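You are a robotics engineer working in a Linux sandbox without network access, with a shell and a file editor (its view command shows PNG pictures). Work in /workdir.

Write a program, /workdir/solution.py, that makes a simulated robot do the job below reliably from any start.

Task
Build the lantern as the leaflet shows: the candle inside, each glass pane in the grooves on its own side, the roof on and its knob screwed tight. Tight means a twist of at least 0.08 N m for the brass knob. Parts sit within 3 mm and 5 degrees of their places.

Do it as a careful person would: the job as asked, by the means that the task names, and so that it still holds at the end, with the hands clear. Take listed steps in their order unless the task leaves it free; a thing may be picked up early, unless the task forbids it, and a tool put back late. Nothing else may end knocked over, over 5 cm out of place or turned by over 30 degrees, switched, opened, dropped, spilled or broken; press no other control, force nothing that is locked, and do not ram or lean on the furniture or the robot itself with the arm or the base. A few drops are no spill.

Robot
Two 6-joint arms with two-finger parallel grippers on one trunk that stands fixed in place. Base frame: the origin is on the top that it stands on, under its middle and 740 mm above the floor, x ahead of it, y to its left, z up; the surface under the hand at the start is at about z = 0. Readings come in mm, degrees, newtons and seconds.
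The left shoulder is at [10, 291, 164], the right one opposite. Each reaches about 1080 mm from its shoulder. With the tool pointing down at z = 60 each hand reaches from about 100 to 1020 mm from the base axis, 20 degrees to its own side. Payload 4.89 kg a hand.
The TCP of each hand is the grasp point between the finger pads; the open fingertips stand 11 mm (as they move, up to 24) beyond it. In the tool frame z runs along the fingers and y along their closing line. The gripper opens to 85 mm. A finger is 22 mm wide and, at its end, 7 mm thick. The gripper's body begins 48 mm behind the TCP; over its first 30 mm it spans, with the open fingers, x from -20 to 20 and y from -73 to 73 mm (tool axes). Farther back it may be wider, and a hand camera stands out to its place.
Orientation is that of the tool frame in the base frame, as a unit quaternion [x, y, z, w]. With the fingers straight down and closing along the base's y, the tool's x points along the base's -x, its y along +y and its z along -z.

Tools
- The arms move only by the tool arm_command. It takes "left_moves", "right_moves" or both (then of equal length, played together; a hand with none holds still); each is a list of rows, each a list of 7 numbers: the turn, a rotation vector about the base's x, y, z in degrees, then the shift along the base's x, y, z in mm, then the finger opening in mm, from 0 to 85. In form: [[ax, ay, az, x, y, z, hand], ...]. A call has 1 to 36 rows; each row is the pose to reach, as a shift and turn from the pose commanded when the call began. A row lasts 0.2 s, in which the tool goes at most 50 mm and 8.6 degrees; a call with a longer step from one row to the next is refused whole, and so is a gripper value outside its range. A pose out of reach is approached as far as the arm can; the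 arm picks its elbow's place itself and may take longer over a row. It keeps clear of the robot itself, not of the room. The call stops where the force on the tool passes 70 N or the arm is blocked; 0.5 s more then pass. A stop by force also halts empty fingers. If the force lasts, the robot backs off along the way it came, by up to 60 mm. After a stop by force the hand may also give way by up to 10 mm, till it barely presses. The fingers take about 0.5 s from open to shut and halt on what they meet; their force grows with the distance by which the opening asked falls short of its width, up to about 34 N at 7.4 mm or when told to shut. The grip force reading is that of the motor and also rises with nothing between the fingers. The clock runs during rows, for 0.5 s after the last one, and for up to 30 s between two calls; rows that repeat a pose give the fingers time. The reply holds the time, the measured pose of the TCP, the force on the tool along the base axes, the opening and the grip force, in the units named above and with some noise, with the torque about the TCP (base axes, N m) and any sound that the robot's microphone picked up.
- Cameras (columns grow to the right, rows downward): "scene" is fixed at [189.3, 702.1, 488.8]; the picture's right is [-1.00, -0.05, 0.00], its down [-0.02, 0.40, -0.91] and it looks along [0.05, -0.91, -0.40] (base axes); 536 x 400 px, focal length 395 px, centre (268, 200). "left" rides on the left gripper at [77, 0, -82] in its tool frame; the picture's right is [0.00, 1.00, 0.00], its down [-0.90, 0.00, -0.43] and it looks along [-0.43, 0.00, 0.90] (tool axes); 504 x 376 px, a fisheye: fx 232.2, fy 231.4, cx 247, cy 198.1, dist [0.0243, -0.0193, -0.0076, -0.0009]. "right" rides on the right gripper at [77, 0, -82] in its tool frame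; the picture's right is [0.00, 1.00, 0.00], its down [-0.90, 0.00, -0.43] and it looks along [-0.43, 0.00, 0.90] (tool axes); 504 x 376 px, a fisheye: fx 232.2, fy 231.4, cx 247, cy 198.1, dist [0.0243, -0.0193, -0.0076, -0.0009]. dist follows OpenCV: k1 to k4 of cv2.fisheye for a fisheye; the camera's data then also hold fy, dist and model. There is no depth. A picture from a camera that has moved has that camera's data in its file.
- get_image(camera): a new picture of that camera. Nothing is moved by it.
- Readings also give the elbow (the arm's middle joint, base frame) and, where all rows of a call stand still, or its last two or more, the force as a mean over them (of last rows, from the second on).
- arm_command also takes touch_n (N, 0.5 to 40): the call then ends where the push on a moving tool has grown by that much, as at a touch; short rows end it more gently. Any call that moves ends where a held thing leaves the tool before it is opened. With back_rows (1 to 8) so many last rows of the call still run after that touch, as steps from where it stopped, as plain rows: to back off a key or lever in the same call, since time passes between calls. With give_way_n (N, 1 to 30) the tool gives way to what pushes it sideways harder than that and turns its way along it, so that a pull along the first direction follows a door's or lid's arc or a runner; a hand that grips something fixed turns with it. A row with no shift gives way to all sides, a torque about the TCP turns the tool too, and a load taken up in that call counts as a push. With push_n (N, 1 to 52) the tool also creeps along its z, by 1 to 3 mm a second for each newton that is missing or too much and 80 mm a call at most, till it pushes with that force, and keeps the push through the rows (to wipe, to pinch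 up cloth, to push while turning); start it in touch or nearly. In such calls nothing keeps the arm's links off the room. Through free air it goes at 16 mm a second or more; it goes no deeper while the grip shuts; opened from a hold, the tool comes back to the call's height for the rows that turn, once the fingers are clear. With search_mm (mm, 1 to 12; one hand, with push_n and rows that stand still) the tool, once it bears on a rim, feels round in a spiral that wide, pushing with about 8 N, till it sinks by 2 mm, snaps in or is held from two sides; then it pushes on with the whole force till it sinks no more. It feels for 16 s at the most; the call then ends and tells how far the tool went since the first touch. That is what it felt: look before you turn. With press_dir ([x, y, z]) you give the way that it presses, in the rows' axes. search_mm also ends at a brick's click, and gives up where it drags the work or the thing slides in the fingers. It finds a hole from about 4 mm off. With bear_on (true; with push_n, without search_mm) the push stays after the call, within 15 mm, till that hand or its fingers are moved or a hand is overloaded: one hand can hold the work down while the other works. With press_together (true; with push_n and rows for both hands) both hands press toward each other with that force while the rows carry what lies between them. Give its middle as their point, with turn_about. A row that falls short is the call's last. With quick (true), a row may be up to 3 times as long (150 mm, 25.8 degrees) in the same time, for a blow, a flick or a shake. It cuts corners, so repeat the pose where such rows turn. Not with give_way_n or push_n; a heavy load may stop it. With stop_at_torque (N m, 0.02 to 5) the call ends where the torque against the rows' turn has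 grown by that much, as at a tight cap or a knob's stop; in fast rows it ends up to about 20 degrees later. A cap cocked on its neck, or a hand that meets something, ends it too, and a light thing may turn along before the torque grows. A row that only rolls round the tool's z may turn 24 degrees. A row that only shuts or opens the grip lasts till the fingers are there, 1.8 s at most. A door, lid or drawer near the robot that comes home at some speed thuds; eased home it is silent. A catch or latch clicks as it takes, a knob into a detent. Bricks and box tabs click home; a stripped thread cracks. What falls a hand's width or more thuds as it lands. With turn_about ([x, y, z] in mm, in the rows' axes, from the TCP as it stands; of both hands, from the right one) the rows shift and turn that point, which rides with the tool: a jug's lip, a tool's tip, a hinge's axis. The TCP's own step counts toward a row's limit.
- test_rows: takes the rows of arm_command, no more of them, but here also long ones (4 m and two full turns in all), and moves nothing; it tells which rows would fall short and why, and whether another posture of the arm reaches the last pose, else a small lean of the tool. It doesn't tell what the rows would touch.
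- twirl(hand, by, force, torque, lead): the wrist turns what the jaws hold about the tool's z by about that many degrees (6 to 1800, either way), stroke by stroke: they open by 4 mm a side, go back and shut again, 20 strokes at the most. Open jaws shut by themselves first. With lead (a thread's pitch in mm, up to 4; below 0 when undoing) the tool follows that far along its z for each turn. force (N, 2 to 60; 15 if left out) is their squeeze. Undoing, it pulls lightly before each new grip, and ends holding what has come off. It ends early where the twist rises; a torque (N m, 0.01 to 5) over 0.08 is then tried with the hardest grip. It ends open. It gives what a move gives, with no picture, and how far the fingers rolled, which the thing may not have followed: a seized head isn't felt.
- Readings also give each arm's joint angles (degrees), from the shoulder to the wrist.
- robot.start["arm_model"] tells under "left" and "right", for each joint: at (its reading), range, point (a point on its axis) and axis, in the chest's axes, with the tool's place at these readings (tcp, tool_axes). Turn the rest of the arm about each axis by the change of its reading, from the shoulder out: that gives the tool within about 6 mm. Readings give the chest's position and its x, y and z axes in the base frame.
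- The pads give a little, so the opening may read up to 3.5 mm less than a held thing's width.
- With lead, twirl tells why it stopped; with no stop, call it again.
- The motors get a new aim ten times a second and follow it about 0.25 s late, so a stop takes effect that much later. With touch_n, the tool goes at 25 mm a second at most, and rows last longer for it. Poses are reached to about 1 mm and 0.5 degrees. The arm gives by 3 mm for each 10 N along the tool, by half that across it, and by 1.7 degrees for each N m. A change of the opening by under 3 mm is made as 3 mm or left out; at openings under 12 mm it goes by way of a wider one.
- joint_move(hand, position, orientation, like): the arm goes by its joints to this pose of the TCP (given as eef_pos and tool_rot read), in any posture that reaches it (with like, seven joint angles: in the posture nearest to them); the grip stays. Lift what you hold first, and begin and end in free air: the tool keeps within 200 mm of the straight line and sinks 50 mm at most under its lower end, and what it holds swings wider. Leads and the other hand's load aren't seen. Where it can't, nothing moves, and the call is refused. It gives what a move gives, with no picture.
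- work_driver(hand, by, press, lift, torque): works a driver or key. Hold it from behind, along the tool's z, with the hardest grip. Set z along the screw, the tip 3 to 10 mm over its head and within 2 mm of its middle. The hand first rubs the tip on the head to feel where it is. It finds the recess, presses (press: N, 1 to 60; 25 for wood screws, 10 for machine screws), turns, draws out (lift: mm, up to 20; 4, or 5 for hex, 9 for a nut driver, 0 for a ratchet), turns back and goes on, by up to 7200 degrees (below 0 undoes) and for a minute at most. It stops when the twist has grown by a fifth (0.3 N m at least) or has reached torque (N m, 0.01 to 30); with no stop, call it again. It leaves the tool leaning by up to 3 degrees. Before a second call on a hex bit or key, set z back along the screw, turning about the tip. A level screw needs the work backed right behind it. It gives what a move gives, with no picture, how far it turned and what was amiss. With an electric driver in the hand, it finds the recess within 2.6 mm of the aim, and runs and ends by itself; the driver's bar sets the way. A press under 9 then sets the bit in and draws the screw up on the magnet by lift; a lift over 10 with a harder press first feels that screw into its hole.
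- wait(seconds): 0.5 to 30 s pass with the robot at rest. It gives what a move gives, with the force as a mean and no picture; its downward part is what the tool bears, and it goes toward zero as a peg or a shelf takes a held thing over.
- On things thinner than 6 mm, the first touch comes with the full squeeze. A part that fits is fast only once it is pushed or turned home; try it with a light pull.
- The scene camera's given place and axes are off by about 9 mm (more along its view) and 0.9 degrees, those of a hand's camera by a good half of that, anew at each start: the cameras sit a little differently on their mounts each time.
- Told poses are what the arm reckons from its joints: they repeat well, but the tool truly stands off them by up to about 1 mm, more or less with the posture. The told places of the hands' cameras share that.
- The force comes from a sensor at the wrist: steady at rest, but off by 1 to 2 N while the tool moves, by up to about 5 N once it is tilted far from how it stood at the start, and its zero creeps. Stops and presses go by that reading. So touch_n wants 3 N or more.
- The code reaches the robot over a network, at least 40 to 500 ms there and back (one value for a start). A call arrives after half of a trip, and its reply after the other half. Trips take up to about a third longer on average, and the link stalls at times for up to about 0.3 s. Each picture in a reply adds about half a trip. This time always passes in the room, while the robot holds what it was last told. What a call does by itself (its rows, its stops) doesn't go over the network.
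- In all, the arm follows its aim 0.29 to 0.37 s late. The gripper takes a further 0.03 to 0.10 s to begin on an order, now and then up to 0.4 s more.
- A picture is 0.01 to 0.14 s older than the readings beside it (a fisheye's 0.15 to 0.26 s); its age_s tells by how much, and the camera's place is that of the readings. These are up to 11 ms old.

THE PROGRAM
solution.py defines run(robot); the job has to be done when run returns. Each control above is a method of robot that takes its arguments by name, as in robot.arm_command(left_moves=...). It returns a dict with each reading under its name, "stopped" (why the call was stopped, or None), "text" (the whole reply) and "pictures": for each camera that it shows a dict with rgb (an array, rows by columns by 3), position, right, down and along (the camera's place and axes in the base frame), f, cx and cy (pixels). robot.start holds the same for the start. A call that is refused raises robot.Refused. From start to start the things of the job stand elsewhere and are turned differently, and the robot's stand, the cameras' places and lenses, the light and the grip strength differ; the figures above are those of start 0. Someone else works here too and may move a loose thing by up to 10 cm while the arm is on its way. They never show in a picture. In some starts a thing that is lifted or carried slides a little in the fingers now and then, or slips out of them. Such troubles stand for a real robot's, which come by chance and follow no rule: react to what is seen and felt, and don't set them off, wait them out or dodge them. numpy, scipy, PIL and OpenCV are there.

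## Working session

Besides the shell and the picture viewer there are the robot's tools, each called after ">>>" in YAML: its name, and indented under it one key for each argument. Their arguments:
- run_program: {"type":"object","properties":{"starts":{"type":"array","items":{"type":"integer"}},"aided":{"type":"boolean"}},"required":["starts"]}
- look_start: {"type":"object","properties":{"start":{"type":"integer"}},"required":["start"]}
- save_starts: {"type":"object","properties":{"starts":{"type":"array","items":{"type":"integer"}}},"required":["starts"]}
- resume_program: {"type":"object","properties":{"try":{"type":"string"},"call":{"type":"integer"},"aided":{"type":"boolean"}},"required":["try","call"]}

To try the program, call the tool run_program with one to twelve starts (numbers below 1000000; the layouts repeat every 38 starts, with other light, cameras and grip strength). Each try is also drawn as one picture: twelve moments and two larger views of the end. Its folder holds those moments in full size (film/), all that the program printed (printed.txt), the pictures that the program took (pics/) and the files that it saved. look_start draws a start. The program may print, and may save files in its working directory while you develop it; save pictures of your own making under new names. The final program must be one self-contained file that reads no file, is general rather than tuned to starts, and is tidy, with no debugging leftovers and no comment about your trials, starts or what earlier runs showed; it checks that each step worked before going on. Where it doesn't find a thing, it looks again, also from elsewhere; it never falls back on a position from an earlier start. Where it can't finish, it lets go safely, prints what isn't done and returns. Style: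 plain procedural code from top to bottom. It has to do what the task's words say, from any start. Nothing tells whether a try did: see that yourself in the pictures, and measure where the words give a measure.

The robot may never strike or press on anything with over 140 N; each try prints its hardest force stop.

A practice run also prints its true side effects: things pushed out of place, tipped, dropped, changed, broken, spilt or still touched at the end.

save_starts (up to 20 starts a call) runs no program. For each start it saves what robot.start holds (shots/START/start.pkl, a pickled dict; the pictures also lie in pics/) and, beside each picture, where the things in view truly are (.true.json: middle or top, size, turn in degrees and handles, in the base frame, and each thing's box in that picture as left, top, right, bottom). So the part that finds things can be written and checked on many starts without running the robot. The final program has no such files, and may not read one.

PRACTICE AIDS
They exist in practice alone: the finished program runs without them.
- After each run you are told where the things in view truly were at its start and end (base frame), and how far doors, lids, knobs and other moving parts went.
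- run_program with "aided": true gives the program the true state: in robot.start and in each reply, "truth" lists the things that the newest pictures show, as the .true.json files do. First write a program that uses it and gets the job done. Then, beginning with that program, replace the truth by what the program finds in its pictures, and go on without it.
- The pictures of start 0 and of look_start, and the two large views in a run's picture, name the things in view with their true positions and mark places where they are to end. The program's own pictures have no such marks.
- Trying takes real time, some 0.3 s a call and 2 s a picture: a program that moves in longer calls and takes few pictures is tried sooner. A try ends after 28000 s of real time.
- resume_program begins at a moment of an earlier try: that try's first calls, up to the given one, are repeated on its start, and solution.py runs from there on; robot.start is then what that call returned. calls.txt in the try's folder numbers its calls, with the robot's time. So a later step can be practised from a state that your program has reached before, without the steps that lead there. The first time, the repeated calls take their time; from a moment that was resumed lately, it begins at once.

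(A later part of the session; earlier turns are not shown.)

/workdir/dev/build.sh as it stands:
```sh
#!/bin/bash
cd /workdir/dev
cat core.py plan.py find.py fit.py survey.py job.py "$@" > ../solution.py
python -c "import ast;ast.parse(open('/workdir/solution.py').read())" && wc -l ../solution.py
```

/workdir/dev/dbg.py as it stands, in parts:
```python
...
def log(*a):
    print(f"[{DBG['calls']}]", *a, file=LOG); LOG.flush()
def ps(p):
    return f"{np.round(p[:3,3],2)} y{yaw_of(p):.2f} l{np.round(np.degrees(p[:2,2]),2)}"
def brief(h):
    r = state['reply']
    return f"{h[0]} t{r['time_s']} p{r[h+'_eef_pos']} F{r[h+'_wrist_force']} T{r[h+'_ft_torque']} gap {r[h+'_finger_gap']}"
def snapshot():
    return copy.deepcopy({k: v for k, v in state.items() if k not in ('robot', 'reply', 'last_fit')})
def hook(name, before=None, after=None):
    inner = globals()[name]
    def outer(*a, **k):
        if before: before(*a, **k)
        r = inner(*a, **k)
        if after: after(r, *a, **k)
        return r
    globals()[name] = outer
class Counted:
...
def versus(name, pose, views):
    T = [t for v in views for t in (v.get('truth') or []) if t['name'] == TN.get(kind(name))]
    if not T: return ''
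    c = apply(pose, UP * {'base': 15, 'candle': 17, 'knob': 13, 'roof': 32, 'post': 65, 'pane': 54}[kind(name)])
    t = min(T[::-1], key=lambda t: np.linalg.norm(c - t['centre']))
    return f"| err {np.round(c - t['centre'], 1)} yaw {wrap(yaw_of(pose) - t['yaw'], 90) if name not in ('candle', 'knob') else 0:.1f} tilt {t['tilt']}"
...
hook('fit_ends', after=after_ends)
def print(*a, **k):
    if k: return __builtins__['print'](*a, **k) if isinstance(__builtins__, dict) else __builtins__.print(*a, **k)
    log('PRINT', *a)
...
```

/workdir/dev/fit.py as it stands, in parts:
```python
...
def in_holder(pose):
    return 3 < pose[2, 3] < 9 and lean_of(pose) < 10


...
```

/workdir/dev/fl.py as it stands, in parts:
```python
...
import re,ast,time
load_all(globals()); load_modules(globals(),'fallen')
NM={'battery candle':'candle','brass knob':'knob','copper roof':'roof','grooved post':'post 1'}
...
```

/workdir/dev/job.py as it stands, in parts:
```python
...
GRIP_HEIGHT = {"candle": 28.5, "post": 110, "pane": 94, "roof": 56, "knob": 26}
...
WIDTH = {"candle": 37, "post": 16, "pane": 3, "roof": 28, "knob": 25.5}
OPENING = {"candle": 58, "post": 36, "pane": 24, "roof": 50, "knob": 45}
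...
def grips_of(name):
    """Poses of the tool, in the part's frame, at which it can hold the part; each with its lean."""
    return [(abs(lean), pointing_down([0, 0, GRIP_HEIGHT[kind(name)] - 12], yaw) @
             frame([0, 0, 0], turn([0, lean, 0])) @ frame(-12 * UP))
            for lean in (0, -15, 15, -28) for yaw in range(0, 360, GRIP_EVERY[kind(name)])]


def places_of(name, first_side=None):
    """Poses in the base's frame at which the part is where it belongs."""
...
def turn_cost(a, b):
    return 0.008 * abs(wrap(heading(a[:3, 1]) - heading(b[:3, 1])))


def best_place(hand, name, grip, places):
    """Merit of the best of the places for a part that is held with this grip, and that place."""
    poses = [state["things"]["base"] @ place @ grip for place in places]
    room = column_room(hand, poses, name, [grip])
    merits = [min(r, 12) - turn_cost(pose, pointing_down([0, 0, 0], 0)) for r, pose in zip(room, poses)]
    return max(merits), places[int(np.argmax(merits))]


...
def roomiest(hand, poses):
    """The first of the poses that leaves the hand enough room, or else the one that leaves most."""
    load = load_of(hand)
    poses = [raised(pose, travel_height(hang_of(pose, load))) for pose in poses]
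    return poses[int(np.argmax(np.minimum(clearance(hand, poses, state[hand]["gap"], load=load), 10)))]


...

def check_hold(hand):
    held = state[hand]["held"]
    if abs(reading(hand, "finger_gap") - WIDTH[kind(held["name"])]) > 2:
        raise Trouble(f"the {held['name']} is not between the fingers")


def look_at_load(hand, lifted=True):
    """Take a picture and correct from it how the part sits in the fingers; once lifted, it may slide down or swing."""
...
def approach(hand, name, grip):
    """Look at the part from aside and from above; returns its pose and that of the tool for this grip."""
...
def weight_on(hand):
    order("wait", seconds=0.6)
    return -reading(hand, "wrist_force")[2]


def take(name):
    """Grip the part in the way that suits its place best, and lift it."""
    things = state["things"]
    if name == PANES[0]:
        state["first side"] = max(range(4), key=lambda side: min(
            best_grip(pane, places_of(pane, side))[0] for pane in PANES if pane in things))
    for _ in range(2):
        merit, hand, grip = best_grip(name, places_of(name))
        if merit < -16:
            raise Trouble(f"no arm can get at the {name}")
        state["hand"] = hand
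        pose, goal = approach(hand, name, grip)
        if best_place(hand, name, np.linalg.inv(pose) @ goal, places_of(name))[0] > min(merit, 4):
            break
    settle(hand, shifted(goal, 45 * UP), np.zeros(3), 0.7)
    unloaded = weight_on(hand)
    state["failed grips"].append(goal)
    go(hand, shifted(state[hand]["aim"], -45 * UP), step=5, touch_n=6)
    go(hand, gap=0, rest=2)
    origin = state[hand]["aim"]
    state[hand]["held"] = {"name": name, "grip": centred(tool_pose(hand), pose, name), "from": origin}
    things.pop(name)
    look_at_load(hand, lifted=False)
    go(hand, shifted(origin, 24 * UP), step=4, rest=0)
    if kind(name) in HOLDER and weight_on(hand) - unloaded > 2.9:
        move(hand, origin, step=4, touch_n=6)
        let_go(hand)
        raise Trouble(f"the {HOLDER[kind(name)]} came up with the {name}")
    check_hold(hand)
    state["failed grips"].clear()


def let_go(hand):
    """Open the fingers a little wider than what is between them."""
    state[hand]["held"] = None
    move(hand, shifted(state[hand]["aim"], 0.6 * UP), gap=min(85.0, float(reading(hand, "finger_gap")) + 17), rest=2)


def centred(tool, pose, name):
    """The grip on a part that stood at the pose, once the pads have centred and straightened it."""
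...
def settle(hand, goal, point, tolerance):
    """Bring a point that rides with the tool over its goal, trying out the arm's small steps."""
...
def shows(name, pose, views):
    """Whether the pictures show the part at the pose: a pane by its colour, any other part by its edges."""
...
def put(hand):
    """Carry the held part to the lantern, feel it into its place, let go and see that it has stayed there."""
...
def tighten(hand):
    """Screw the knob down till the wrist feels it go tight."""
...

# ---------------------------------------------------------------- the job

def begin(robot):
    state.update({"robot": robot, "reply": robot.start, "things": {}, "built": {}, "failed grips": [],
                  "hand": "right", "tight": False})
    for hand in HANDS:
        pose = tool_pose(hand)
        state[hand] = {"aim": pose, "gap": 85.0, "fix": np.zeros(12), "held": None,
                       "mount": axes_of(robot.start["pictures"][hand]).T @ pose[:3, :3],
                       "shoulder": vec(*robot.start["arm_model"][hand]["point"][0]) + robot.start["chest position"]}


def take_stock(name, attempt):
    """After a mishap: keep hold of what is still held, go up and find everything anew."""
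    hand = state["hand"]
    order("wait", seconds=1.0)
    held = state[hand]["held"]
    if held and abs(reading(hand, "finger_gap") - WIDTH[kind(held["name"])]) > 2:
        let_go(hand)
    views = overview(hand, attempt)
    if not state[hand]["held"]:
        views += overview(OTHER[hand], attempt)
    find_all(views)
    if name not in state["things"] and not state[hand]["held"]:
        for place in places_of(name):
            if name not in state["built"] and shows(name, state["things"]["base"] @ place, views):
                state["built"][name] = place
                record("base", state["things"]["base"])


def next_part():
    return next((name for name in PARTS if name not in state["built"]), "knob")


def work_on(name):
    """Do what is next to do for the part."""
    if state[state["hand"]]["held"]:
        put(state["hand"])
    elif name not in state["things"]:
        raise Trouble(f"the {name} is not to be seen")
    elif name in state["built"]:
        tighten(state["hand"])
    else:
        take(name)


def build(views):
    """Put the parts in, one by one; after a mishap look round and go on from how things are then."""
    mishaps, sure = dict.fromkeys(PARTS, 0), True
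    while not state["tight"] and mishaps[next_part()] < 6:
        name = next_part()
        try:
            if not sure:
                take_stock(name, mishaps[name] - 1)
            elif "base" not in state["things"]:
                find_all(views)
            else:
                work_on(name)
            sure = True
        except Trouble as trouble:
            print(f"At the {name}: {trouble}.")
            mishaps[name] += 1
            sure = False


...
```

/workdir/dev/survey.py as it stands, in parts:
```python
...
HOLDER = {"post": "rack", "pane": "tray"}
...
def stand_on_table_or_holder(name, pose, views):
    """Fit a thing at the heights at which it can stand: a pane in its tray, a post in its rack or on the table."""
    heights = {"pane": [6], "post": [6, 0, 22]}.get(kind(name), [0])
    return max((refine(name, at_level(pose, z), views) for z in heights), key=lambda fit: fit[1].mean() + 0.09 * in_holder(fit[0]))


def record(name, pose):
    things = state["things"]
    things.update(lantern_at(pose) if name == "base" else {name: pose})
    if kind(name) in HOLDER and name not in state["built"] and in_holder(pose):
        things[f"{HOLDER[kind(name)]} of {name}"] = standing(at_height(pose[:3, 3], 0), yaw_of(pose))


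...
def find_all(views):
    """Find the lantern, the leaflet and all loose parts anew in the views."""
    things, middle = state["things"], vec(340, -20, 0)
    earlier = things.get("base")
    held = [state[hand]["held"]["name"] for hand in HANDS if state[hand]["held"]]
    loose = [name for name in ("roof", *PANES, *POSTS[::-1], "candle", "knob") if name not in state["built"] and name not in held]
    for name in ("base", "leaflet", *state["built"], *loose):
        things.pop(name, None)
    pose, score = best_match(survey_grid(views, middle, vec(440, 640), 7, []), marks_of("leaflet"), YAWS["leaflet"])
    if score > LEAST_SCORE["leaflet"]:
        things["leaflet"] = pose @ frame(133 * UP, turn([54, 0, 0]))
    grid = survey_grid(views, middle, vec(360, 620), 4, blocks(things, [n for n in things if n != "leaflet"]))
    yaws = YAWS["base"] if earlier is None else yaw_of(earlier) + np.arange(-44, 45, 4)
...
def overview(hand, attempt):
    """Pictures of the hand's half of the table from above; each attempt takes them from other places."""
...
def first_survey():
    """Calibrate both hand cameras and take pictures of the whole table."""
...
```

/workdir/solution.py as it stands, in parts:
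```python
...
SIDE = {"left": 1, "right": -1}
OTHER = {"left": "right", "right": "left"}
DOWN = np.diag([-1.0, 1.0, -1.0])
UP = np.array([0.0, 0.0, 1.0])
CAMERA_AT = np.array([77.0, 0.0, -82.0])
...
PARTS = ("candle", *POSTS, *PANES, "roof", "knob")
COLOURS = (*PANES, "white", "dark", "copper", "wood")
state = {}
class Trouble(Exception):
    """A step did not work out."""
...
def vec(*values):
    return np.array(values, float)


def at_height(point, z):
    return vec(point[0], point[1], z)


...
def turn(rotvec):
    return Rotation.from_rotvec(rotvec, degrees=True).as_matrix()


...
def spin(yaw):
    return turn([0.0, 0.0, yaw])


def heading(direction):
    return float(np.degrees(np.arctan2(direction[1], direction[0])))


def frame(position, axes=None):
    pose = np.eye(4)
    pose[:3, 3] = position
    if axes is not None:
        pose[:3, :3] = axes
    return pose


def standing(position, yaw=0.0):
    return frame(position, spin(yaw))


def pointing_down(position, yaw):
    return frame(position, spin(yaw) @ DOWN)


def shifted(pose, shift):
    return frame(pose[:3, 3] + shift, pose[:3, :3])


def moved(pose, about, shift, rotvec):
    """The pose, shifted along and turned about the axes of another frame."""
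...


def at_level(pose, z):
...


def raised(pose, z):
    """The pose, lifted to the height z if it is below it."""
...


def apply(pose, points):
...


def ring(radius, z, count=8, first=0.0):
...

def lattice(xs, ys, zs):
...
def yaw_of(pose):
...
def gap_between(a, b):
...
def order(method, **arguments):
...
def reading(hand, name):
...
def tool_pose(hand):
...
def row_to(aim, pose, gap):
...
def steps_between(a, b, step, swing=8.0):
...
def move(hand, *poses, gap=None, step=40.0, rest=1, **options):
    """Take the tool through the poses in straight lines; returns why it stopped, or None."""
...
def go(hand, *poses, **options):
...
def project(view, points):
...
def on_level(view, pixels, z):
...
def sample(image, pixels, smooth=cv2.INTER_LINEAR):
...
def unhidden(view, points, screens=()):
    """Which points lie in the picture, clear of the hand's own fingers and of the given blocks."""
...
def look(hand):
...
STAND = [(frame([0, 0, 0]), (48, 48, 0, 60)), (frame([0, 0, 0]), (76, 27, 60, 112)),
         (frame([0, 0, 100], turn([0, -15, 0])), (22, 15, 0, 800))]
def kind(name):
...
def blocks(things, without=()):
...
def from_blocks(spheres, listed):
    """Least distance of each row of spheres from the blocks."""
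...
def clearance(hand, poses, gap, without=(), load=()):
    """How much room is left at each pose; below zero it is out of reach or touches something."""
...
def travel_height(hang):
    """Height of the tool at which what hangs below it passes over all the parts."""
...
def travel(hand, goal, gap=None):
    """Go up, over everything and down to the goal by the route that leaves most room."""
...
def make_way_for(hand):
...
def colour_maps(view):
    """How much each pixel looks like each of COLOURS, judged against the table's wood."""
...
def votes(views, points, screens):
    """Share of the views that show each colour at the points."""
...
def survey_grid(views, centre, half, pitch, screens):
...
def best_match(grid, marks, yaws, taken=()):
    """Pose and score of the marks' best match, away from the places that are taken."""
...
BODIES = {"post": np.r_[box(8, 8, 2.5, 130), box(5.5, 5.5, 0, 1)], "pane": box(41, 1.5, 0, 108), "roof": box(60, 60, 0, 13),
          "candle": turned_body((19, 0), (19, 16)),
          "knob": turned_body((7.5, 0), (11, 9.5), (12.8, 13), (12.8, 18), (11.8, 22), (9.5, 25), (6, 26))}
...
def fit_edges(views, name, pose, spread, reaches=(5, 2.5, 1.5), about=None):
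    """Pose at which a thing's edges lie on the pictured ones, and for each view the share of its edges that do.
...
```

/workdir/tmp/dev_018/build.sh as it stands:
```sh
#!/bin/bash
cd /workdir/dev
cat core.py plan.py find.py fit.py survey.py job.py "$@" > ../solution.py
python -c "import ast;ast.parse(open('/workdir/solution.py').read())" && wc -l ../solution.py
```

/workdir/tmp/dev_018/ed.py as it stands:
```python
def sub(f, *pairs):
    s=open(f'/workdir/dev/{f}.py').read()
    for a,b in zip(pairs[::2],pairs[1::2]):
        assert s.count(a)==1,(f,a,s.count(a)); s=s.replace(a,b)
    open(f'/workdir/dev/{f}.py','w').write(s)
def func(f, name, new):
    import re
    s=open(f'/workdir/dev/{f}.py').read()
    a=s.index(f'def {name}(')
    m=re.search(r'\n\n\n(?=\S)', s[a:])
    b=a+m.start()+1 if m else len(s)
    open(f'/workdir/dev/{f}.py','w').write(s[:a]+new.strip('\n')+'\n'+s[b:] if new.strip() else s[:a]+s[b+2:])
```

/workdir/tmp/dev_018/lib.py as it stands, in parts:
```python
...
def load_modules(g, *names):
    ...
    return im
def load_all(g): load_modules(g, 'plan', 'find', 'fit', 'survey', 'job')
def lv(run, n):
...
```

```bash
cd /workdir/dev; cat > fallen.py <<'E'

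# ---------------------------------------------------------------- finding a part that has fallen

COLOUR_OF = {"candle": "white", "post": "walnut", "roof": "copper", "knob": "yellow"}
WAIST = {"candle": 8, "post": 65, "pane": 54, "roof": 41, "knob": 15.5}
PIECES = {"post": [BODIES["post"]], "pane": [BODIES["pane"]], "candle": [BODIES["candle"][::3]],
          "roof": [np.r_[BODIES["roof"], ring(14, 30)], np.r_[ring(14, 30), ring(14, 52)]],
          "knob": [np.r_[ring(7, 0), ring(7, 10)], BODIES["knob"][36::3]]}


def waist_of(name, pose):
    return pose @ frame(UP * WAIST[kind(name)])


def tilt_of(pose):
    return float(np.degrees(np.arccos(np.clip(pose[2, 2], -1, 1))))


def spot_fallen(name, views):
    """Where the part's colour shows on the table, for a post also the way in which it lies, and how well it shows."""
    colour, yaws = COLOUR_OF.get(kind(name), name), [0]
    if kind(name) == "post":
        inner, outer = lattice([-54, -27, 0, 27, 54], [0], [14]), lattice([-40, 0, 40], [-26, 26], [14])
        yaws = range(0, 180, 6)
    else:
        radius = {"pane": 34, "roof": 45, "candle": 10, "knob": 6}[kind(name)]
        inner, outer = ring(radius, 14), ring(2 * radius + 12, 14)
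    grid = survey_grid(views, vec(340, -20, 0), vec(380, 640), 4, blocks(state["things"], [name]))
    pose, score = best_match(grid, [(colour, 1, inner), (colour, -0.7, outer)], yaws)
    return at_level(pose, 14), score


def paint(canvas, view, name, pose, value):
    """Fill the part's silhouette."""
    for piece in PIECES[kind(name)]:
        pixels = np.round(8 * project(view, apply(pose, piece))).astype(np.int32)
        cv2.fillConvexPoly(canvas, cv2.convexHull(pixels), value, shift=3)
    return canvas


def gain_map(name, view):
    """For each pixel, what speaks for or against the part being there; nothing does where other parts are."""
    likeness = colour_maps(view)[..., COLOURS.index(COLOUR_OF.get(kind(name), name))]
    pixels = np.dstack(np.indices(likeness.shape)[::-1])
    gain = ((likeness - 0.4) * unhidden(view, on_level(view, pixels, 10))).astype(np.float32)
    for other, pose in state["things"].items():
        if other in PARTS and other != name:
            paint(gain, view, other, pose, 0)
    return gain


def search_pose(name, views, spot):
    """The pose near the spot in which the part covers most of its colour, by drawing ever closer guesses."""
    random, gains = np.random.default_rng(0), [gain_map(name, view) for view in views]

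    def rated(pose):
        pose = shifted(pose, -UP * min(0, apply(pose, np.concatenate(PIECES[kind(name)]))[:, 2].min()))
        masks = [paint(np.zeros(gain.shape, np.uint8), view, name, pose, 1) for view, gain in zip(views, gains)]
        return sum(cv2.mean(gain, mask)[0] * cv2.countNonZero(mask) for gain, mask in zip(gains, masks)), pose

    turns = [*Rotation.random(300, random).as_matrix(), *(turn(random.normal(0, 8, 3)) for _ in range(30)),
             *(turn(random.normal(0, 8, 3)) @ turn([0, 90, 0]) @ spin(90) for _ in range(70))]
    guesses = [rated(spot @ frame(random.normal(0, 6, 3), axes) @ frame(-UP * WAIST[kind(name)])) for axes in turns]
    for size in np.geomspace(1, 0.05, 14):
        guesses = sorted(guesses, key=lambda guess: -guess[0])[:12]
        guesses += [rated(moved(pose, waist_of(name, pose), random.normal(0, 10 * size, 3), random.normal(0, 25 * size, 3)))
                    for _, pose in guesses for _ in range(14)]
    return max(guesses, key=lambda guess: guess[0])[1]


def fit_fallen(name, pose, views):
    spread = (3, 3, 3, 5, 5, 5 * (name not in ("knob", "candle")))
    pose, shares = fit_edges(views, name, pose, spread, (4, 2.5, 1.5), waist_of(name, pose))
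    if shares.mean() < 0.3:
        raise Trouble(f"cannot make out how the {name} lies")
    return pose


def top_evidence(name, pose, view):
    """How much the view speaks for the part's top being where the pose has it.

    A pane has its white blossom above the middle. A post's grooves run out at its top and end short of its foot.
    """
    if kind(name) == "pane":
        points = [apply(pose, lattice(range(-12, 13, 4), [0], heights)) for heights in (range(62, 75, 3), range(34, 47, 3))]
        upper, lower = votes([view], np.array(points), [])[..., COLOURS.index("white")].mean(1)
        return upper - lower
    across = np.cross(apply(np.linalg.inv(pose), view["pose"][:3, 3]), UP)
    strip = apply(pose, np.arange(130)[:, None, None] * UP + np.linspace(-10, 10, 41)[:, None] * across / np.linalg.norm(across))
    if not unhidden(view, strip[[10, 120], 20], blocks(state["things"], [name])).all():
        return 0.0
    light = sample(np.log(view["rgb"].astype(np.float32).mean(2) + 6), project(view, strip), cv2.INTER_CUBIC)
    top, foot = (np.max(np.minimum(line[:-10], line[10:]) - line[5:-5]) for line in (light[114:126].mean(0), light[4:16].mean(0)))
    return top - foot


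def right_way_up(name, pose, views):
    if kind(name) not in HOLDER:
        return pose
    evidence = sum(top_evidence(name, pose, view) for view in views)
    if abs(evidence) < 0.15:
        raise Trouble(f"cannot tell the top of the {name} from its foot")
    return pose if evidence > 0 else moved(pose, waist_of(name, pose), [0, 0, 0], [180, 0, 0])


def side_looks(middle, direction):
    """Poses of the tool, the lowest first, from which its camera looks at the middle slantwise from that direction."""
    return [pointing_down(at_height(middle + spin(direction) @ vec(0.9 * (height + 70), 0, 0), height), direction + 180 + yaw)
            @ frame([-CAMERA_AT[0], 0, 0]) for height in (60, 95, 130, 190) for yaw in (0, 45, -45, 80, -80)]


def examine(name, spot):
    """Look at the spot from above and from two sides; returns the part's pose and the views."""
    rounds = [[pointing_down(at_height(spot[:3, 3] + offset, 195), yaw) for yaw in (0, 60, -60, 120, -120)]
              for offset in ring(70, 0, 3)]
    hand = state["hand"] = max(HANDS, key=lambda hand: sum(min(clearance(hand, poses, 85).max(), 60) for poses in rounds))
    views = []
    for poses in rounds:
        if clearance(hand, poses, 85).max() > 0:
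            travel(hand, roomiest(hand, poses), gap=85)
            views.append(look(hand))
    if not views:
        raise Trouble(f"no arm can get at the {name}")
    pose = state["things"][name] = search_pose(name, views, spot)
    spot = standing(waist_of(name, pose)[:3, 3], heading(pose[:3, 2]))
    for side in (90, -90):
        for goal in side_looks(spot[:3, 3], yaw_of(spot) + side):
            if clearance(hand, [shifted(goal, rise * UP) for rise in (0, 40, 80, 130)], 85).min() > 10:
                travel(hand, goal)
                views.append(look(hand))
                break
    return right_way_up(name, fit_fallen(name, search_pose(name, views, spot), views), views), views
E
cat > rescue.py <<'E'

# ---------------------------------------------------------------- picking up a part that has fallen

SIDE_WIDTH = {"candle": 37, "post": 16, "pane": 82, "roof": 28, "knob": 15}
SIDE_HEIGHTS = {"candle": [-5], "post": [65, 45, 25], "pane": [54, 40, 26], "roof": [], "knob": [-2]}
SIDE_DEPTH = {"candle": 15, "post": 17, "pane": 11, "knob": 15}
TAKEN_HIGHER = {"knob": 8}


def laid(name, pose):
    """The pose of a lying part with its x made level and its y up, and its z made level if it nearly is."""
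    axis = pose[:3, 2] * [1, 1, abs(pose[2, 2]) > 0.06]
    axis /= np.linalg.norm(axis)
    across = spin(heading(axis) + 90)[:, 0]
    axes = np.stack([across, np.cross(axis, across), axis], 1)
    return frame(waist_of(name, pose)[:3, 3], axes) @ frame(-UP * WAIST[kind(name)])


def side_grips(name):
    """Poses of the tool, in the frame of a laid part, at which it holds the part with its camera toward the foot."""
    return [frame([0, SIDE_DEPTH[kind(name)], height], spin(-90) @ turn([0, 90, 0])) for height in SIDE_HEIGHTS[kind(name)]]


def pick_room(hand, name, goal, gap):
    """Room for the hand on its way along its own z to the goal; little if the tool leans far."""
    poses = [goal @ frame(-back * UP) for back in (0, 25, 55)]
    poses += [raised(poses[-1], height) for height in (140, travel_height(60))]
    return min(clearance(hand, poses, gap, [name]).min(), 50 - tilt_of(goal @ frame([0, 0, 0], DOWN)), 12)


def drag_free(name, pose):
    """Press the shut fingers on the part and draw it to where it has more room."""
    body = apply(pose, np.concatenate(PIECES[kind(name)]))
    rim = np.concatenate([at_height(point, 0) + (body.mean(0) - point) * [t, t, 0] + 5 * UP for point in body for t in (0, 0.5)])
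    obstacles = blocks(state["things"], [name]) + STAND

    def room_after(shift):
        spheres = [[(*(point + t * shift), 0)] for point in rim.reshape(-1, 3) for t in (0.3, 0.6, 1)]
        return np.minimum(from_blocks(np.array(spheres), obstacles), 30).mean()

    shift = max(ring(45, 0, 16), key=room_after)
    presses = [pointing_down(at_height(body.mean(0), body[:, 2].max() + 30), yaw) for yaw in range(0, 360, 30)]
    room, hand, press = max(((min(pick_room(hand, name, pose, 0) for pose in (press, shifted(press, shift))), hand, press)
                             for hand in HANDS for press in presses), key=lambda way: way[0] - turn_cost(way[2], state[way[1]]["aim"]))
    if room < 0:
        raise Trouble(f"no arm can get at the {name}")
    state["hand"] = hand
    travel(hand, press, gap=0)
    move(hand, at_level(press, 20), step=3, touch_n=3.5)
    move(hand, shifted(state[hand]["aim"], shift), step=5, push_n=4)
    state[hand]["aim"] = tool_pose(hand)
    go(hand, shifted(state[hand]["aim"], 40 * UP))


def pick_up(name, pose, views):
    """Grip a part that leans by its top and one that lies by its sides; returns whether there was room for that."""
    lying, gap = tilt_of(pose) > 40, OPENING[kind(name)]
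    width, grips = WIDTH[kind(name)], [grip for _, grip in grips_of(name)]
    offers = dict.fromkeys(HANDS, [])
    if lying:
        if kind(name) == "pane" and abs(pose[2, 0]) > 0.12:
            return False
        higher = [shifted(grip, UP * TAKEN_HIGHER.get(name, 0)) for lean, grip in grips_of(name) if lean == 0]
        offers = {hand: [(best_place(OTHER[hand], name, grip, places_of(name))[0], grip) for grip in higher] for hand in HANDS}
        width, grips = SIDE_WIDTH[kind(name)], side_grips(name)
        gap, pose = min(85, width + 18), laid(name, pose)
    ways = []
    for hand in HANDS:
        for grip in grips:
            placing = max(merit for merit, _ in offers[hand]) if lying else best_place(hand, name, grip, places_of(name))[0]
            room = pick_room(hand, name, pose @ grip, gap)
            if room > -2:
                ways.append((room + min(placing, 8) + 0.02 * grip[2, 3] + (hand == state["hand"]), hand, grip))
    if not ways:
        return False
    _, hand, grip = max(ways, key=lambda way: way[0])
    state["hand"] = hand
    travel(hand, pose @ grip @ frame(-55 * UP), gap=gap)
    views = [look(hand)]
    pose = fit_edges(views, name, pose, (2, 0.3, 2, 0.2, 2, 0) if lying else (2, 2, 0.3, 0.2, 0.2, 2), (3, 1.5), waist_of(name, pose))[0]
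    goal = pose @ grip
    settle(hand, goal @ frame(-12 * UP), np.zeros(3), 0.5)
    if move(hand, state[hand]["aim"] @ frame(UP * (12 + 6 * lying)), step=2, touch_n=4) and kind(name) != "pane":
        go(hand, state[hand]["aim"] @ frame(-2.5 * UP))
    go(hand, gap=0, rest=2)
    deeper = (np.linalg.inv(goal) @ tool_pose(hand))[2, 3]
    state[hand]["held"] = {"name": name, "grip": grip @ frame(deeper * UP), "from": state[hand]["aim"], "width": width,
                           "offers": offers[hand]}
    state["things"].pop(name)
    check_hold(hand)
    go(hand, shifted(state[hand]["aim"], 30 * UP), step=5)
    check_hold(hand)
    return True


def hand_over(giver):
    """Hold the part upright for the other hand, which takes it by its top."""
    things, taker, held = state["things"], OTHER[giver], state[giver]["held"]
    name = held["name"]
    travel(giver, frame([380, 0, 350], spin(-30 * SIDE[giver]) @ turn([0, 90, 0])))
    check_hold(giver)
    things[name] = tool_pose(giver) @ np.linalg.inv(held["grip"])

    def best_offer():
        rooms = clearance(taker, [things[name] @ grip for _, grip in held["offers"]], OPENING[kind(name)], [name])
        return things[name] @ held["offers"][np.argmax(np.minimum(rooms, 12) + [merit for merit, _ in held["offers"]])][1]

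    for _ in range(2):
        pose, goal = approach(taker, name, np.linalg.inv(things[name]) @ best_offer())
        if gap_between(goal, best_offer())[1] < 45:
            break
    grasp(taker, name, pose, goal, held["from"])
    check_hold(taker)
    let_go(giver)
    state["hand"] = taker
    go(giver, state[giver]["aim"] @ frame(-70 * UP), step=15)
    make_way_for(taker)
    things.pop(name)
    look_at_load(taker, lifted=False)


def recover(name):
    """Find a part that may have fallen, and pick it up unless it stands upright."""
    things = state["things"]
    spot, score = spot_fallen(name, state["views"])
    if score < 0.5 and name in things:
        if kind(name) == "post":
            return state["doubtful"].discard(name)
        spot = waist_of(name, things[name])
    elif score < 0.3:
        raise Trouble(f"the {name} is not to be seen")
    things.pop(name, None)
    pose, views = examine(name, spot)
    things[name] = pose
    upright, shares = stand_on_table_or_holder(name, standing(pose[:3, 3], yaw_of(pose)), views)
    if tilt_of(pose) < 20 and shares.mean() > 0.5:
        state["doubtful"].discard(name)
        record(name, upright)
    elif not pick_up(name, pose, views):
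        drag_free(name, pose)
        raise Trouble(f"the {name} had to be drawn into the open")
E
python - <<'E'
from ed import *
sub('job','''def check_hold(hand):
    held = state[hand]["held"]
    if abs(reading(hand, "finger_gap") - WIDTH[kind(held["name"])]) > 2:
        raise Trouble(f"the {held['name']} is not between the fingers")
''','''def holds(hand):
    return abs(reading(hand, "finger_gap") - state[hand]["held"]["width"]) < 2


def check_hold(hand):
    if not holds(hand):
        raise Trouble(f"the {state[hand]['held']['name']} is not between the fingers")
''',
'''def take(name):
''','''def grasp(hand, name, pose, goal, origin):
    """Come down over the part to the goal and shut the fingers; origin is where it can be set down again."""
    settle(hand, shifted(goal, 45 * UP), np.zeros(3), 0.7)
    state[hand]["unloaded"] = weight_on(hand)
    go(hand, shifted(state[hand]["aim"], -45 * UP), step=5, touch_n=6)
    state["doubtful"].add(name)
    go(hand, gap=0, rest=2)
    state[hand]["held"] = {"name": name, "grip": centred(tool_pose(hand), pose, name), "from": origin,
                           "width": WIDTH[kind(name)], "offers": []}


def take(name):
''','''    settle(hand, shifted(goal, 45 * UP), np.zeros(3), 0.7)
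    unloaded = weight_on(hand)
    state["failed grips"].append(goal)
    go(hand, shifted(state[hand]["aim"], -45 * UP), step=5, touch_n=6)
    go(hand, gap=0, rest=2)
    origin = state[hand]["aim"]
    state[hand]["held"] = {"name": name, "grip": centred(tool_pose(hand), pose, name), "from": origin}
    things.pop(name)
''','''    state["failed grips"].append(goal)
    grasp(hand, name, pose, goal, goal)
    origin = state[hand]["aim"]
    things.pop(name)
''','weight_on(hand) - unloaded >','weight_on(hand) - state[hand]["unloaded"] >',
'"failed grips": [],\n                  "hand"','"failed grips": [],\n                  "doubtful": set(), "hand"',
'''    hand = state["hand"]
    order("wait", seconds=1.0)
    held = state[hand]["held"]
    if held and abs(reading(hand, "finger_gap") - WIDTH[kind(held["name"])]) > 2:
        let_go(hand)
    views = overview(hand, attempt)
''','''    order("wait", seconds=1.0)
    for hand in HANDS:
        if state[hand]["held"]:
            state["things"].pop(name, None)
            if not holds(hand):
                let_go(hand)
    hand = state["hand"]
    views = overview(hand, attempt)
''','''    if state[state["hand"]]["held"]:
        put(state["hand"])
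    elif name not in state["things"]:
        raise Trouble(f"the {name} is not to be seen")
    elif name in state["built"]:
        tighten(state["hand"])
''','''    held = state[state["hand"]]["held"]
    if held and held["offers"]:
        hand_over(state["hand"])
    elif held:
        put(state["hand"])
    elif name in state["built"]:
        tighten(state["hand"])
    elif name in state["doubtful"] or name not in state["things"]:
        recover(name)
''','mishaps[next_part()] < 6','mishaps[next_part()] < 8')
sub('survey','''    earlier = things.get("base")
''','''    earlier, state["views"] = things.get("base"), views
''','name not in state["built"] and in_holder(pose)','name not in state["doubtful"] and in_holder(pose)')
s=open('job.py').read(); k=s.index('\n# ---------------------------------------------------------------- the job')
open('job.py','w').write(s[:k].rstrip('\n')+'\n\n'); open('main.py','w').write(s[k:])
sub('lib',"'survey', 'job')","'survey', 'job', 'fallen', 'rescue', 'main')")
sub('fl',"; load_modules(globals(),'fallen')","")
sub('dbg',"if k not in ('robot', 'reply', 'last_fit')","if k not in ('robot', 'reply', 'last_fit', 'views')",
"def print(*a, **k):","""hook('spot_fallen', after=lambda r, name, views: log('SPOT', name, np.round(r[0][:3, 3]), f'yaw {yaw_of(r[0]):.0f} score {r[1]:.2f}'))
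hook('search_pose', after=lambda r, name, views, spot: log('  search', name, [v['id'] for v in views], np.round(waist_of(name, r)[:3, 3], 1), f'tilt {tilt_of(r):.1f}', versus(name, r, views)))
hook('right_way_up', before=lambda name, pose, views: kind(name) in HOLDER and log('  top', np.round([top_evidence(name, pose, v) for v in views], 2)))
hook('pick_up', before=lambda name, pose, views: log('PICK', name, f'tilt {tilt_of(pose):.1f}'), after=lambda r, *a: log('  picked', r, brief(state['hand'])))
hook('drag_free', before=lambda name, pose: log('DRAG', name), after=lambda r, *a: log('  dragged', brief(state['hand'])))
def before_over(h):
    log('HAND OVER', brief(h), ps(state[h]['held']['grip'])); pickle.dump(snapshot(), open(f"state{DBG['calls']}.pkl", 'wb'))
hook('hand_over', before_over, lambda r, h: log('  handed', brief(OTHER[h])))
hook('recover', lambda name: pickle.dump({**snapshot(), 'views': state['views']}, open(f"state{DBG['calls']}.pkl", 'wb')))
def print(*a, **k):""")
E
sed -i 's/survey.py job.py/survey.py job.py fallen.py rescue.py main.py/' build.sh
cat > x.py <<'E'
# experiment: take one part early, let it fall in transit, recover it and go on till it is built
PLAN = {}
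def run(robot):
    try:
        begin(Counted(robot)); find_all(first_survey()); T=state['things']
        rng=np.random.default_rng(int(abs(T['base'][0,3]*100))+SEED)
        for name in NAMES:
            while next_part()!=name and name!='knob': work_on(next_part())
            take(name); h=state['hand']; lvl=travel_height(GRIP_HEIGHT[kind(name)])
            a=raised(state[h]['aim'],lvl); go(h,a)
            t=rng.uniform(0.1,0.6); b=shifted(a,(T['base'][:3,3]+[60,0,0]-a[:3,3])*[t,t,0])
            if clearance(h,[b],30).min()<0: b=frame([330,0,lvl],a[:3,:3]); travel(h,b); a=b; b=shifted(b,vec(60,0,0))
            P=steps_between(a,b,40); rows=[row_to(a,p,0 if k<len(P)-2 else WIDTH[kind(name)]+14) for k,p in enumerate(P)]
            order('arm_command',**{h+'_moves':rows+[rows[-1]]*3}); state[h].update(aim=tool_pose(h),gap=60.0,held=None); state['failed grips'].clear()
            log('DROPPED',name,ps(b)); sure=False; n=0
            while name not in state['built'] and n<6:
                try:
                    if not sure: take_stock(name,n)
                    elif name=='knob' and state[state['hand']]['held'] and not state[state['hand']]['held']['offers']: break
                    else: work_on(name)
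                    sure=True
                except Trouble as e: print(f'At the {name}: {e}'); n+=1; sure=False
            log('RESULT',name,name in state['built'],n)
            if name not in state['built']: break
    except Exception: log('END crash',traceback.format_exc())
SEED=0; NAMES=['post 1']
E
./build.sh dbg.py x.py; python -m pyflakes ../solution.py 2>&1 | head
```

```text
1758 ../solution.py
python3.13: No module named pyflakes
```

>>> run_program:
  starts: [10,11,19]
  aided: true

```text
start 10: the program ran to its end; ended at 318 s after 188 calls; force stops 0; side effects: none; picture: runs/030_start10/film.png
truly, at the start (base frame, mm): lantern base middle [262.0, 1.0, 15.0], turned -101.0 degrees; grooved post middle [350.0, -159.0, 71.0], turned 110.0 degrees; grooved post middle [367.0, -204.0, 71.0], turned -160.0 degrees; grooved post middle [383.0, -249.0, 71.0], turned 110.0 degrees; grooved post middle [400.0, -294.0, 71.0], turned -160.0 degrees; battery candle middle [380.0, 26.0, 17.0], turned 0.0 degrees; glass pane middle [188.0, 261.0, 60.0], turned -110.0 degrees; glass pane middle [386.0, 303.0, 60.0], turned -95.0 degrees; glass pane middle [227.0, 368.0, 60.0], turned -110.0 degrees; glass pane middle [378.0, 189.0, 60.0], turned -95.0 degrees; copper roof middle [232.0, -245.0, 32.0], turned 93.0 degrees; brass knob middle [403.0, -45.0, 13.0], turned 6.0 degrees; lantern leaflet middle [578.0, 129.0, 133.0], turned -94.0 degrees; post holder middle [375.0, -227.0, 11.0], turned -70.0 degrees; pane holder middle [382.0, 246.0, 10.0], turned -95.0 degrees; pane holder middle [206.0, 315.0, 10.0], turned -110.0 degrees
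truly, at the end (base frame, mm): lantern base middle [262.0, 1.0, 15.0], turned -101.0 degrees; grooved post middle [350.0, -159.0, 71.0], turned 110.0 degrees; grooved post middle [366.0, -204.0, 71.0], turned -160.0 degrees; grooved post middle [315.0, 37.0, 69.0], turned 169.0 degrees; grooved post middle [400.0, -294.0, 71.0], turned -160.0 degrees; battery candle middle [262.0, 2.0, 39.0], turned 19.0 degrees; glass pane middle [188.0, 261.0, 60.0], turned -110.0 degrees; glass pane middle [386.0, 303.0, 60.0], turned -95.0 degrees; glass pane middle [227.0, 368.0, 60.0], turned -110.0 degrees; glass pane middle [378.0, 189.0, 60.0], turned -95.0 degrees; copper roof middle [232.0, -245.0, 32.0], turned 93.0 degrees; brass knob middle [403.0, -45.0, 13.0], turned 6.0 degrees; pane holder middle [382.0, 246.0, 10.0], turned -95.0 degrees; lantern leaflet middle [578.0, 129.0, 133.0], turned -94.0 degrees; post holder middle [375.0, -227.0, 11.0], turned -70.0 degrees; pane holder middle [206.0, 315.0, 10.0], turned -110.0 degrees

start 11: the program ran to its end; ended at 323 s after 188 calls; force stops 0; side effects: none; picture: runs/030_start11/film.png
truly, at the start (base frame, mm): lantern base middle [170.0, 163.0, 15.0], turned 142.0 degrees; grooved post middle [326.0, -62.0, 71.0], turned 93.0 degrees; grooved post middle [329.0, -110.0, 71.0], turned -177.0 degrees; grooved post middle [332.0, -158.0, 71.0], turned 93.0 degrees; grooved post middle [334.0, -206.0, 71.0], turned -177.0 degrees; battery candle middle [398.0, -294.0, 17.0], turned -16.0 degrees; glass pane middle [277.0, 319.0, 60.0], turned -88.0 degrees; glass pane middle [404.0, 251.0, 60.0], turned -109.0 degrees; glass pane middle [273.0, 433.0, 60.0], turned -88.0 degrees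; glass pane middle [369.0, 143.0, 60.0], turned -109.0 degrees; copper roof middle [139.0, -122.0, 32.0], turned 133.0 degrees; brass knob middle [378.0, 32.0, 13.0], turned -63.0 degrees; lantern leaflet middle [600.0, 126.0, 133.0], turned -98.0 degrees; pane holder middle [387.0, 197.0, 10.0], turned -109.0 degrees; post holder middle [330.0, -134.0, 11.0], turned -87.0 degrees; pane holder middle [274.0, 376.0, 10.0], turned -88.0 degrees
truly, at the end (base frame, mm): lantern base middle [170.0, 162.0, 15.0], turned 142.0 degrees; grooved post middle [327.0, -62.0, 71.0], turned 93.0 degrees; grooved post middle [162.0, 226.0, 69.0], turned -128.0 degrees; grooved post middle [332.0, -158.0, 71.0], turned 93.0 degrees; grooved post middle [335.0, -206.0, 71.0], turned -177.0 degrees; battery candle middle [170.0, 162.0, 39.0], turned -23.0 degrees; glass pane middle [277.0, 319.0, 60.0], turned -88.0 degrees; glass pane middle [404.0, 251.0, 60.0], turned -109.0 degrees; glass pane middle [273.0, 433.0, 60.0], turned -88.0 degrees; glass pane middle [369.0, 143.0, 60.0], turned -109.0 degrees; copper roof middle [139.0, -122.0, 32.0], turned 133.0 degrees; brass knob middle [378.0, 32.0, 13.0], turned -63.0 degrees; pane holder middle [274.0, 376.0, 10.0], turned -88.0 degrees; pane holder middle [387.0, 197.0, 10.0], turned -109.0 degrees; post holder middle [331.0, -134.0, 11.0], turned -87.0 degrees; lantern leaflet middle [600.0, 126.0, 133.0], turned -98.0 degrees

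start 19: the program ran to its end; ended at 287 s after 152 calls; force stops 0; side effects: none; picture: runs/030_start19/film.png
truly, at the start (base frame, mm): lantern base middle [107.0, 167.0, 15.0], turned -1.0 degrees; grooved post middle [324.0, -86.0, 71.0], turned 93.0 degrees; grooved post middle [326.0, -134.0, 71.0], turned -177.0 degrees; grooved post middle [328.0, -182.0, 71.0], turned 93.0 degrees; grooved post middle [331.0, -230.0, 71.0], turned -177.0 degrees; battery candle middle [252.0, 33.0, 17.0], turned 168.0 degrees; glass pane middle [229.0, 267.0, 60.0], turned -89.0 degrees; glass pane middle [348.0, 316.0, 60.0], turned -95.0 degrees; glass pane middle [228.0, 381.0, 60.0], turned -89.0 degrees; glass pane middle [341.0, 202.0, 60.0], turned -95.0 degrees; copper roof middle [88.0, -167.0, 32.0], turned -143.0 degrees; brass knob middle [211.0, 91.0, 13.0], turned 77.0 degrees; lantern leaflet middle [536.0, 75.0, 133.0], turned -82.0 degrees; post holder middle [327.0, -158.0, 11.0], turned -87.0 degrees; pane holder middle [344.0, 259.0, 10.0], turned -95.0 degrees; pane holder middle [227.0, 324.0, 10.0], turned -89.0 degrees
truly, at the end (base frame, mm): lantern base middle [107.0, 167.0, 15.0], turned -1.0 degrees; grooved post middle [324.0, -86.0, 71.0], turned 93.0 degrees; grooved post middle [334.0, 43.0, 8.0], turned -175.0 degrees; grooved post middle [328.0, -182.0, 71.0], turned 93.0 degrees; grooved post middle [331.0, -229.0, 71.0], turned -177.0 degrees; battery candle middle [107.0, 166.0, 39.0], turned 168.0 degrees; glass pane middle [229.0, 267.0, 60.0], turned -89.0 degrees; glass pane middle [348.0, 316.0, 60.0], turned -95.0 degrees; glass pane middle [228.0, 381.0, 60.0], turned -89.0 degrees; glass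 pane middle [341.0, 202.0, 60.0], turned -95.0 degrees; copper roof middle [88.0, -167.0, 32.0], turned -143.0 degrees; brass knob middle [211.0, 91.0, 13.0], turned 77.0 degrees; lantern leaflet middle [536.0, 75.0, 133.0], turned -82.0 degrees; post holder middle [327.0, -158.0, 11.0], turned -87.0 degrees
```

```bash
cd /workdir; for s in 10 11 19; do echo == $s; sed -n '/DROPPED/,$p' runs/030_start$s/log.txt | grep -v "found " | cut -c1-230 | head -42; done
```

```text
== 10
[116] DROPPED post 1 [ 360.12 -172.41  274.  ] y109.96 l[ 0. -0.]
[116] STOCK l t196.5 p[359.9, -172.3, 273.2] F[0.2, -0.2, 0.0] T[0.04, 0.02, -0.01] gap 30.4 None
[151] FIND [28, 29, 30, 31, 32, 33, 34, 35]
[151] missing []
[151] SPOT post 1 [ 412. -232.   14.] yaw 0 score 0.14
[151] TAKE post 1 cpu 81
[151]   plan post 1 11.4 right lean 0
[155]   fit post 1 v[36] s2 q[0.96] d[ 0.  0. -0.] r[0.   0.   0.12] [ 383.99 -248.71    6.  ] y22.14 l[0. 0.] | err [ 1.   0.3 -0. ] yaw 2.1 tilt 0
[159]   fit post 1 v[36, 37] s4 q[0.94 0.85] d[-0.25 -0.13  0.  ] r[ 0.    0.   -1.05] [ 383.81 -248.93    6.  ] y21.09 l[0. 0.] | err [ 0.8  0.1 -0. ] yaw 1.1 tilt 0
[159]   fit post 1 v[36, 37] s4 q[0.85 0.71] d[0.71 0.24 0.  ] r[  0.    0.  -12.7] [ 384.38 -248.07    6.  ] y27.43 l[0. 0.] | err [ 1.4  0.9 -0. ] yaw 7.4 tilt 0
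[159]   fit post 1 v[36, 37] s4 q[0.74 0.66] d[-0.66 -1.11  0.  ] r[0.   0.   7.88] [ 383.41 -249.87    6.  ] y12.01 l[0. 0.] | err [ 0.4 -0.9 -0. ] yaw -8.0 tilt 0
[159]   fit post 1 v[36, 37] s4 q[0.69 0.37] d[ 0.95 -2.58  0.  ] r[0.   0.   4.75] [ 386.68 -249.27    6.  ] y62.89 l[0. 0.] | err [ 3.7 -0.3 -0. ] yaw 42.9 tilt 0
[159]   fit post 1 v[36, 37] s4 q[0.64 0.39] d[1.58 1.13 0.  ] r[0.   0.   0.39] [ 385.8  -247.99    6.  ] y-13.47 l[0. 0.] | err [ 2.8  1.  -0. ] yaw -33.5 tilt 0
[159]   fit post 1 v[37] s2 q[0.88] d[-0.09  0.39  0.  ] r[ 0.    0.   -0.75] [ 383.58 -248.59    6.  ] y20.34 l[0. 0.] | err [ 0.6  0.4 -0. ] yaw 0.3 tilt 0
[159]   grooves [0.09 3.23 1.07 0.07]
[161]   weight -0.4
[165]   ends post 1 v38 d[0.4 0. ] pitch -0.0 | err [-0.3  0.1  0. ] yaw 0.4 tilt 0
[165]   fit post 1 v[38] s0 q[0.46] d[-0.   -0.75  0.  ] r[-0.27  0.   -0.06] [ 384.48 -248.54    6.  ] y110.33 l[-0.34 -0.21] | err [0.1 0.2 0. ] yaw 0.3 tilt 0
[167]   weight 0.5
[167] PUT right grip [  0.04   0.24 110.2 ] y0.05 l[0.22 0.27]
[171]   ends post 1 v39 d[0.1 0. ] pitch -0.2 | err [0.  0.6 0.2] yaw -0.0 tilt 0
[171]   fit post 1 v[39] s0 q[0.97] d[-0.    0.25  0.  ] r[ 0.14  0.   -0.05] [322.13  -9.54 164.2 ] y168.93 l[-0.13  0.03] | err [-0.   0.5  0.2] yaw -0.1 tilt 0
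[171]   fit base v[39] s4 q[1.] d[ 0.19 -0.11  0.  ] r[ 0.    0.   -0.17] [262.56   1.63   0.  ] y78.94 l[0. 0.] | err [0.6 0.6 0. ] yaw -0.1 tilt 0
[175]   ends post 1 v40 d[0. 0.] pitch 0.0 | err [0.6 0.  0.2] yaw -0.1 tilt 0
[175]   fit post 1 v[40] s0 q[0.73] d[ 0.   -0.02 -0.  ] r[ 0.01  0.   -0.03] [312.74  23.    87.2 ] y168.90 l[-0.12  0.03] | err [0.6 0.  0.2] yaw -0.1 tilt 0
[175]   fit base v[40] s1.0 q[0.95] d[0.17 0.12 0.  ] r[0.   0.   0.07] [262.47   1.82   0.  ] y79.01 l[0. 0.] | err [ 0.5  0.8 -0. ] yaw 0.0 tilt 0
[184]   peck post 1 off [-0.3  0.2] -> above 0.0 r t313.5 p[315.4, 36.9, 114.2] F[0.5, -0.2, 1.1] T[0.08, 0.07, 0.01] gap 15.9
[188]   fit post 1 v[41] s2 q[0.97] d[0.58 0.12 0.  ] r[0.   0.   0.03] [314.63  37.41   4.  ] y169.04 l[0. 0.] | err [-0.4  0.4 -0. ] yaw 0.0 tilt 0
[188]   shows post 1 True False
[188] RESULT post 1 True 0
== 11
[116] DROPPED post 1 [303.52 -40.64 274.  ] y93.00 l[-0.  0.]
[116] STOCK l t199.7 p[303.5, -40.4, 273.8] F[0.8, -0.4, 0.8] T[0.07, 0.1, 0.0] gap 30.0 None
[151] FIND [28, 29, 30, 31, 32, 33, 34, 35]
[151] missing []
[151] SPOT post 1 [ 100. -416.   14.] yaw 42 score 0.13
[151] TAKE post 1 cpu 83
[151]   plan post 1 11.3 right lean 0
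[155]   fit post 1 v[36] s2 q[0.86] d[0.02 0.02 0.  ] r[0.   0.   0.43] [ 329.66 -110.38    6.  ] y3.66 l[0. 0.] | err [ 0.7 -0.4  0. ] yaw 0.7 tilt 0
[159]   fit post 1 v[36, 37] s4 q[0.85 0.88] d[-0.07 -0.02  0.  ] r[0.   0.   0.22] [ 329.59 -110.4     6.  ] y3.88 l[0. 0.] | err [ 0.6 -0.4 -0. ] yaw 0.9 tilt 0
[159]   fit post 1 v[36, 37] s4 q[0.79 0.7 ] d[0.66 0.34 0.  ] r[  0.     0.   -12.53] [ 330.15 -109.82    6.  ] y9.13 l[0. 0.] | err [1.1 0.2 0. ] yaw 6.1 tilt 0
[159]   fit post 1 v[36, 37] s4 q[0.73 0.67] d[-0.66 -1.31  0.  ] r[0.   0.   7.13] [ 328.7  -111.48    6.  ] y-7.21 l[0. 0.] | err [-0.3 -1.5  0. ] yaw -10.2 tilt 0
[159]   fit post 1 v[36, 37] s4 q[0.42 0.38] d[ 1.38 -2.01 -0.  ] r[ 0.    0.   -0.63] [ 332.   -111.04    6.  ] y39.03 l[0. 0.] | err [ 3. -1. -0.] yaw 36.0 tilt 0
[159]   fit post 1 v[36, 37] s4 q[0.69 0.39] d[ 1.46  1.59 -0.  ] r[0.   0.   1.54] [ 331.75 -109.81    6.  ] y-30.80 l[0. 0.] | err [ 2.7  0.2 -0. ] yaw -33.8 tilt 0
[159]   fit post 1 v[37] s2 q[0.89] d[-0.06  0.38 -0.  ] r[ 0.    0.   -0.51] [ 329.5  -110.03    6.  ] y3.36 l[0. 0.] | err [ 0.5 -0.  -0. ] yaw 0.4 tilt 0
[159]   grooves [0.12 0.11 0.88 1.48]
[161]   weight -0.3
[165]   ends post 1 v38 d[-0.9 -0. ] pitch 0.0 | err [-0.6  0.8  0. ] yaw -1.4 tilt 0
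[165]   fit post 1 v[38] s0 q[0.41] d[-0.05  0.    0.  ] r[ 0.   -0.18  0.24] [ 329.32 -109.17    6.  ] y-176.12 l[0.31 0.01] | err [-0.3  0.8  0. ] yaw -1.1 tilt 0
[167]   weight 0.4
[167] PUT right grip [  0.41   1.43 109.7 ] y-90.24 l[-0.18 -0.09]
[171]   ends post 1 v39 d[ 0.1 -0.4] pitch -0.8 | err [-1.1  1.   1.6] yaw 0.2 tilt 0
[171]   fit post 1 v[39] s0 q[0.92] d[-0.16  0.    0.  ] r[ 0.    0.04 -0.02] [217.66 125.32 163.61] y-127.79 l[-0.62  0.7 ] | err [-1.   1.1  1.6] yaw 0.2 tilt 0
[171]   fit base v[39] s4 q[0.98] d[-0.18 -0.04  0.  ] r[0.   0.   0.05] [170.51 162.3    0.  ] y52.06 l[0. 0.] | err [ 0.5 -0.7 -0. ] yaw 0.1 tilt 0
[175]   ends post 1 v40 d[ 0. -0.] pitch -0.0 | err [-1.1  1.2  1. ] yaw 0.2 tilt 1
[175]   fit post 1 v[40] s0 q[0.87] d[-0.08  0.    0.  ] r[0.   0.07 0.  ] [153.99 214.18  87.02] y-127.77 l[-0.08  0.03] | err [-1.1  1.2  1. ] yaw 0.2 tilt 1
[175]   fit base v[40] s1.0 q[0.99] d[-0.13  0.6   0.  ] r[ 0.    0.   -0.09] [169.96 162.57   0.  ] y51.97 l[0. 0.] | err [-0.  -0.4 -0. ] yaw -0.0 tilt 0
[184]   peck post 1 off [-0.4 -0. ] -> above 1.5 r t318.3 p[163.2, 224.6, 115.6] F[0.3, -0.4, 1.8] T[0.01, 0.04, 0.04] gap 16.0
[188]   fit post 1 v[41] s2 q[0.77] d[0.04 0.09 0.  ] r[0.   0.   0.54] [162.28 225.65   4.  ] y-127.49 l[0. 0.] | err [ 0.3 -0.4 -0. ] yaw 0.5 tilt 0
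[188]   shows post 1 True False
[188] RESULT post 1 True 0
== 19
[117] DROPPED post 1 [258.22  -4.41 274.  ] y92.86 l[ 0. -0.]
[117] STOCK l t232.1 p[257.9, -3.9, 273.9] F[0.5, -0.9, -0.7] T[0.1, 0.05, 0.0] gap 30.0 None
[134]   ODD {'name': 'grooved post', 'centre': [334.0, 43.0, 8.0], 'size': [16.0, 16.0, 130.0], 'yaw': -175.0, 'tilt': 90, 'foot_top_z': [0.0, 16.0]}
[152]   ODD {'name': 'grooved post', 'centre': [334.0, 43.0, 8.0], 'size': [16.0, 16.0, 130.0], 'yaw': -175.0, 'tilt': 90, 'foot_top_z': [0.0, 16.0]}
[152] FIND [28, 29, 30, 31, 32, 33, 34, 35]
[152] missing ['post 1']
[152]   fit post 1 v[28, 29, 30, 31, 32, 33, 34, 35] s2 q[0.13 0.28] d[-0.63 -0.69  0.  ] r[0.   0.   0.02] [ 61.39 121.67   4.  ] y-0.50 l[0. 0.] | err [-272.6   78.7   61. ] yaw -5.5 tilt 90
[152]   shows post 1 False False
[152]   fit post 1 v[28, 29, 30, 31, 32, 33, 34, 35] s2 q[0.33 0.14 0.3  0.35 0.61] d[-0.23 -0.01  0.  ] r[ 0.   0.  -0.1] [152.03 121.32   4.  ] y89.38 l[0. 0.] | err [-182.    78.3   61. ] yaw -5.6 tilt 90
[152]   shows post 1 True False
[152] RESULT post 1 True 0
```

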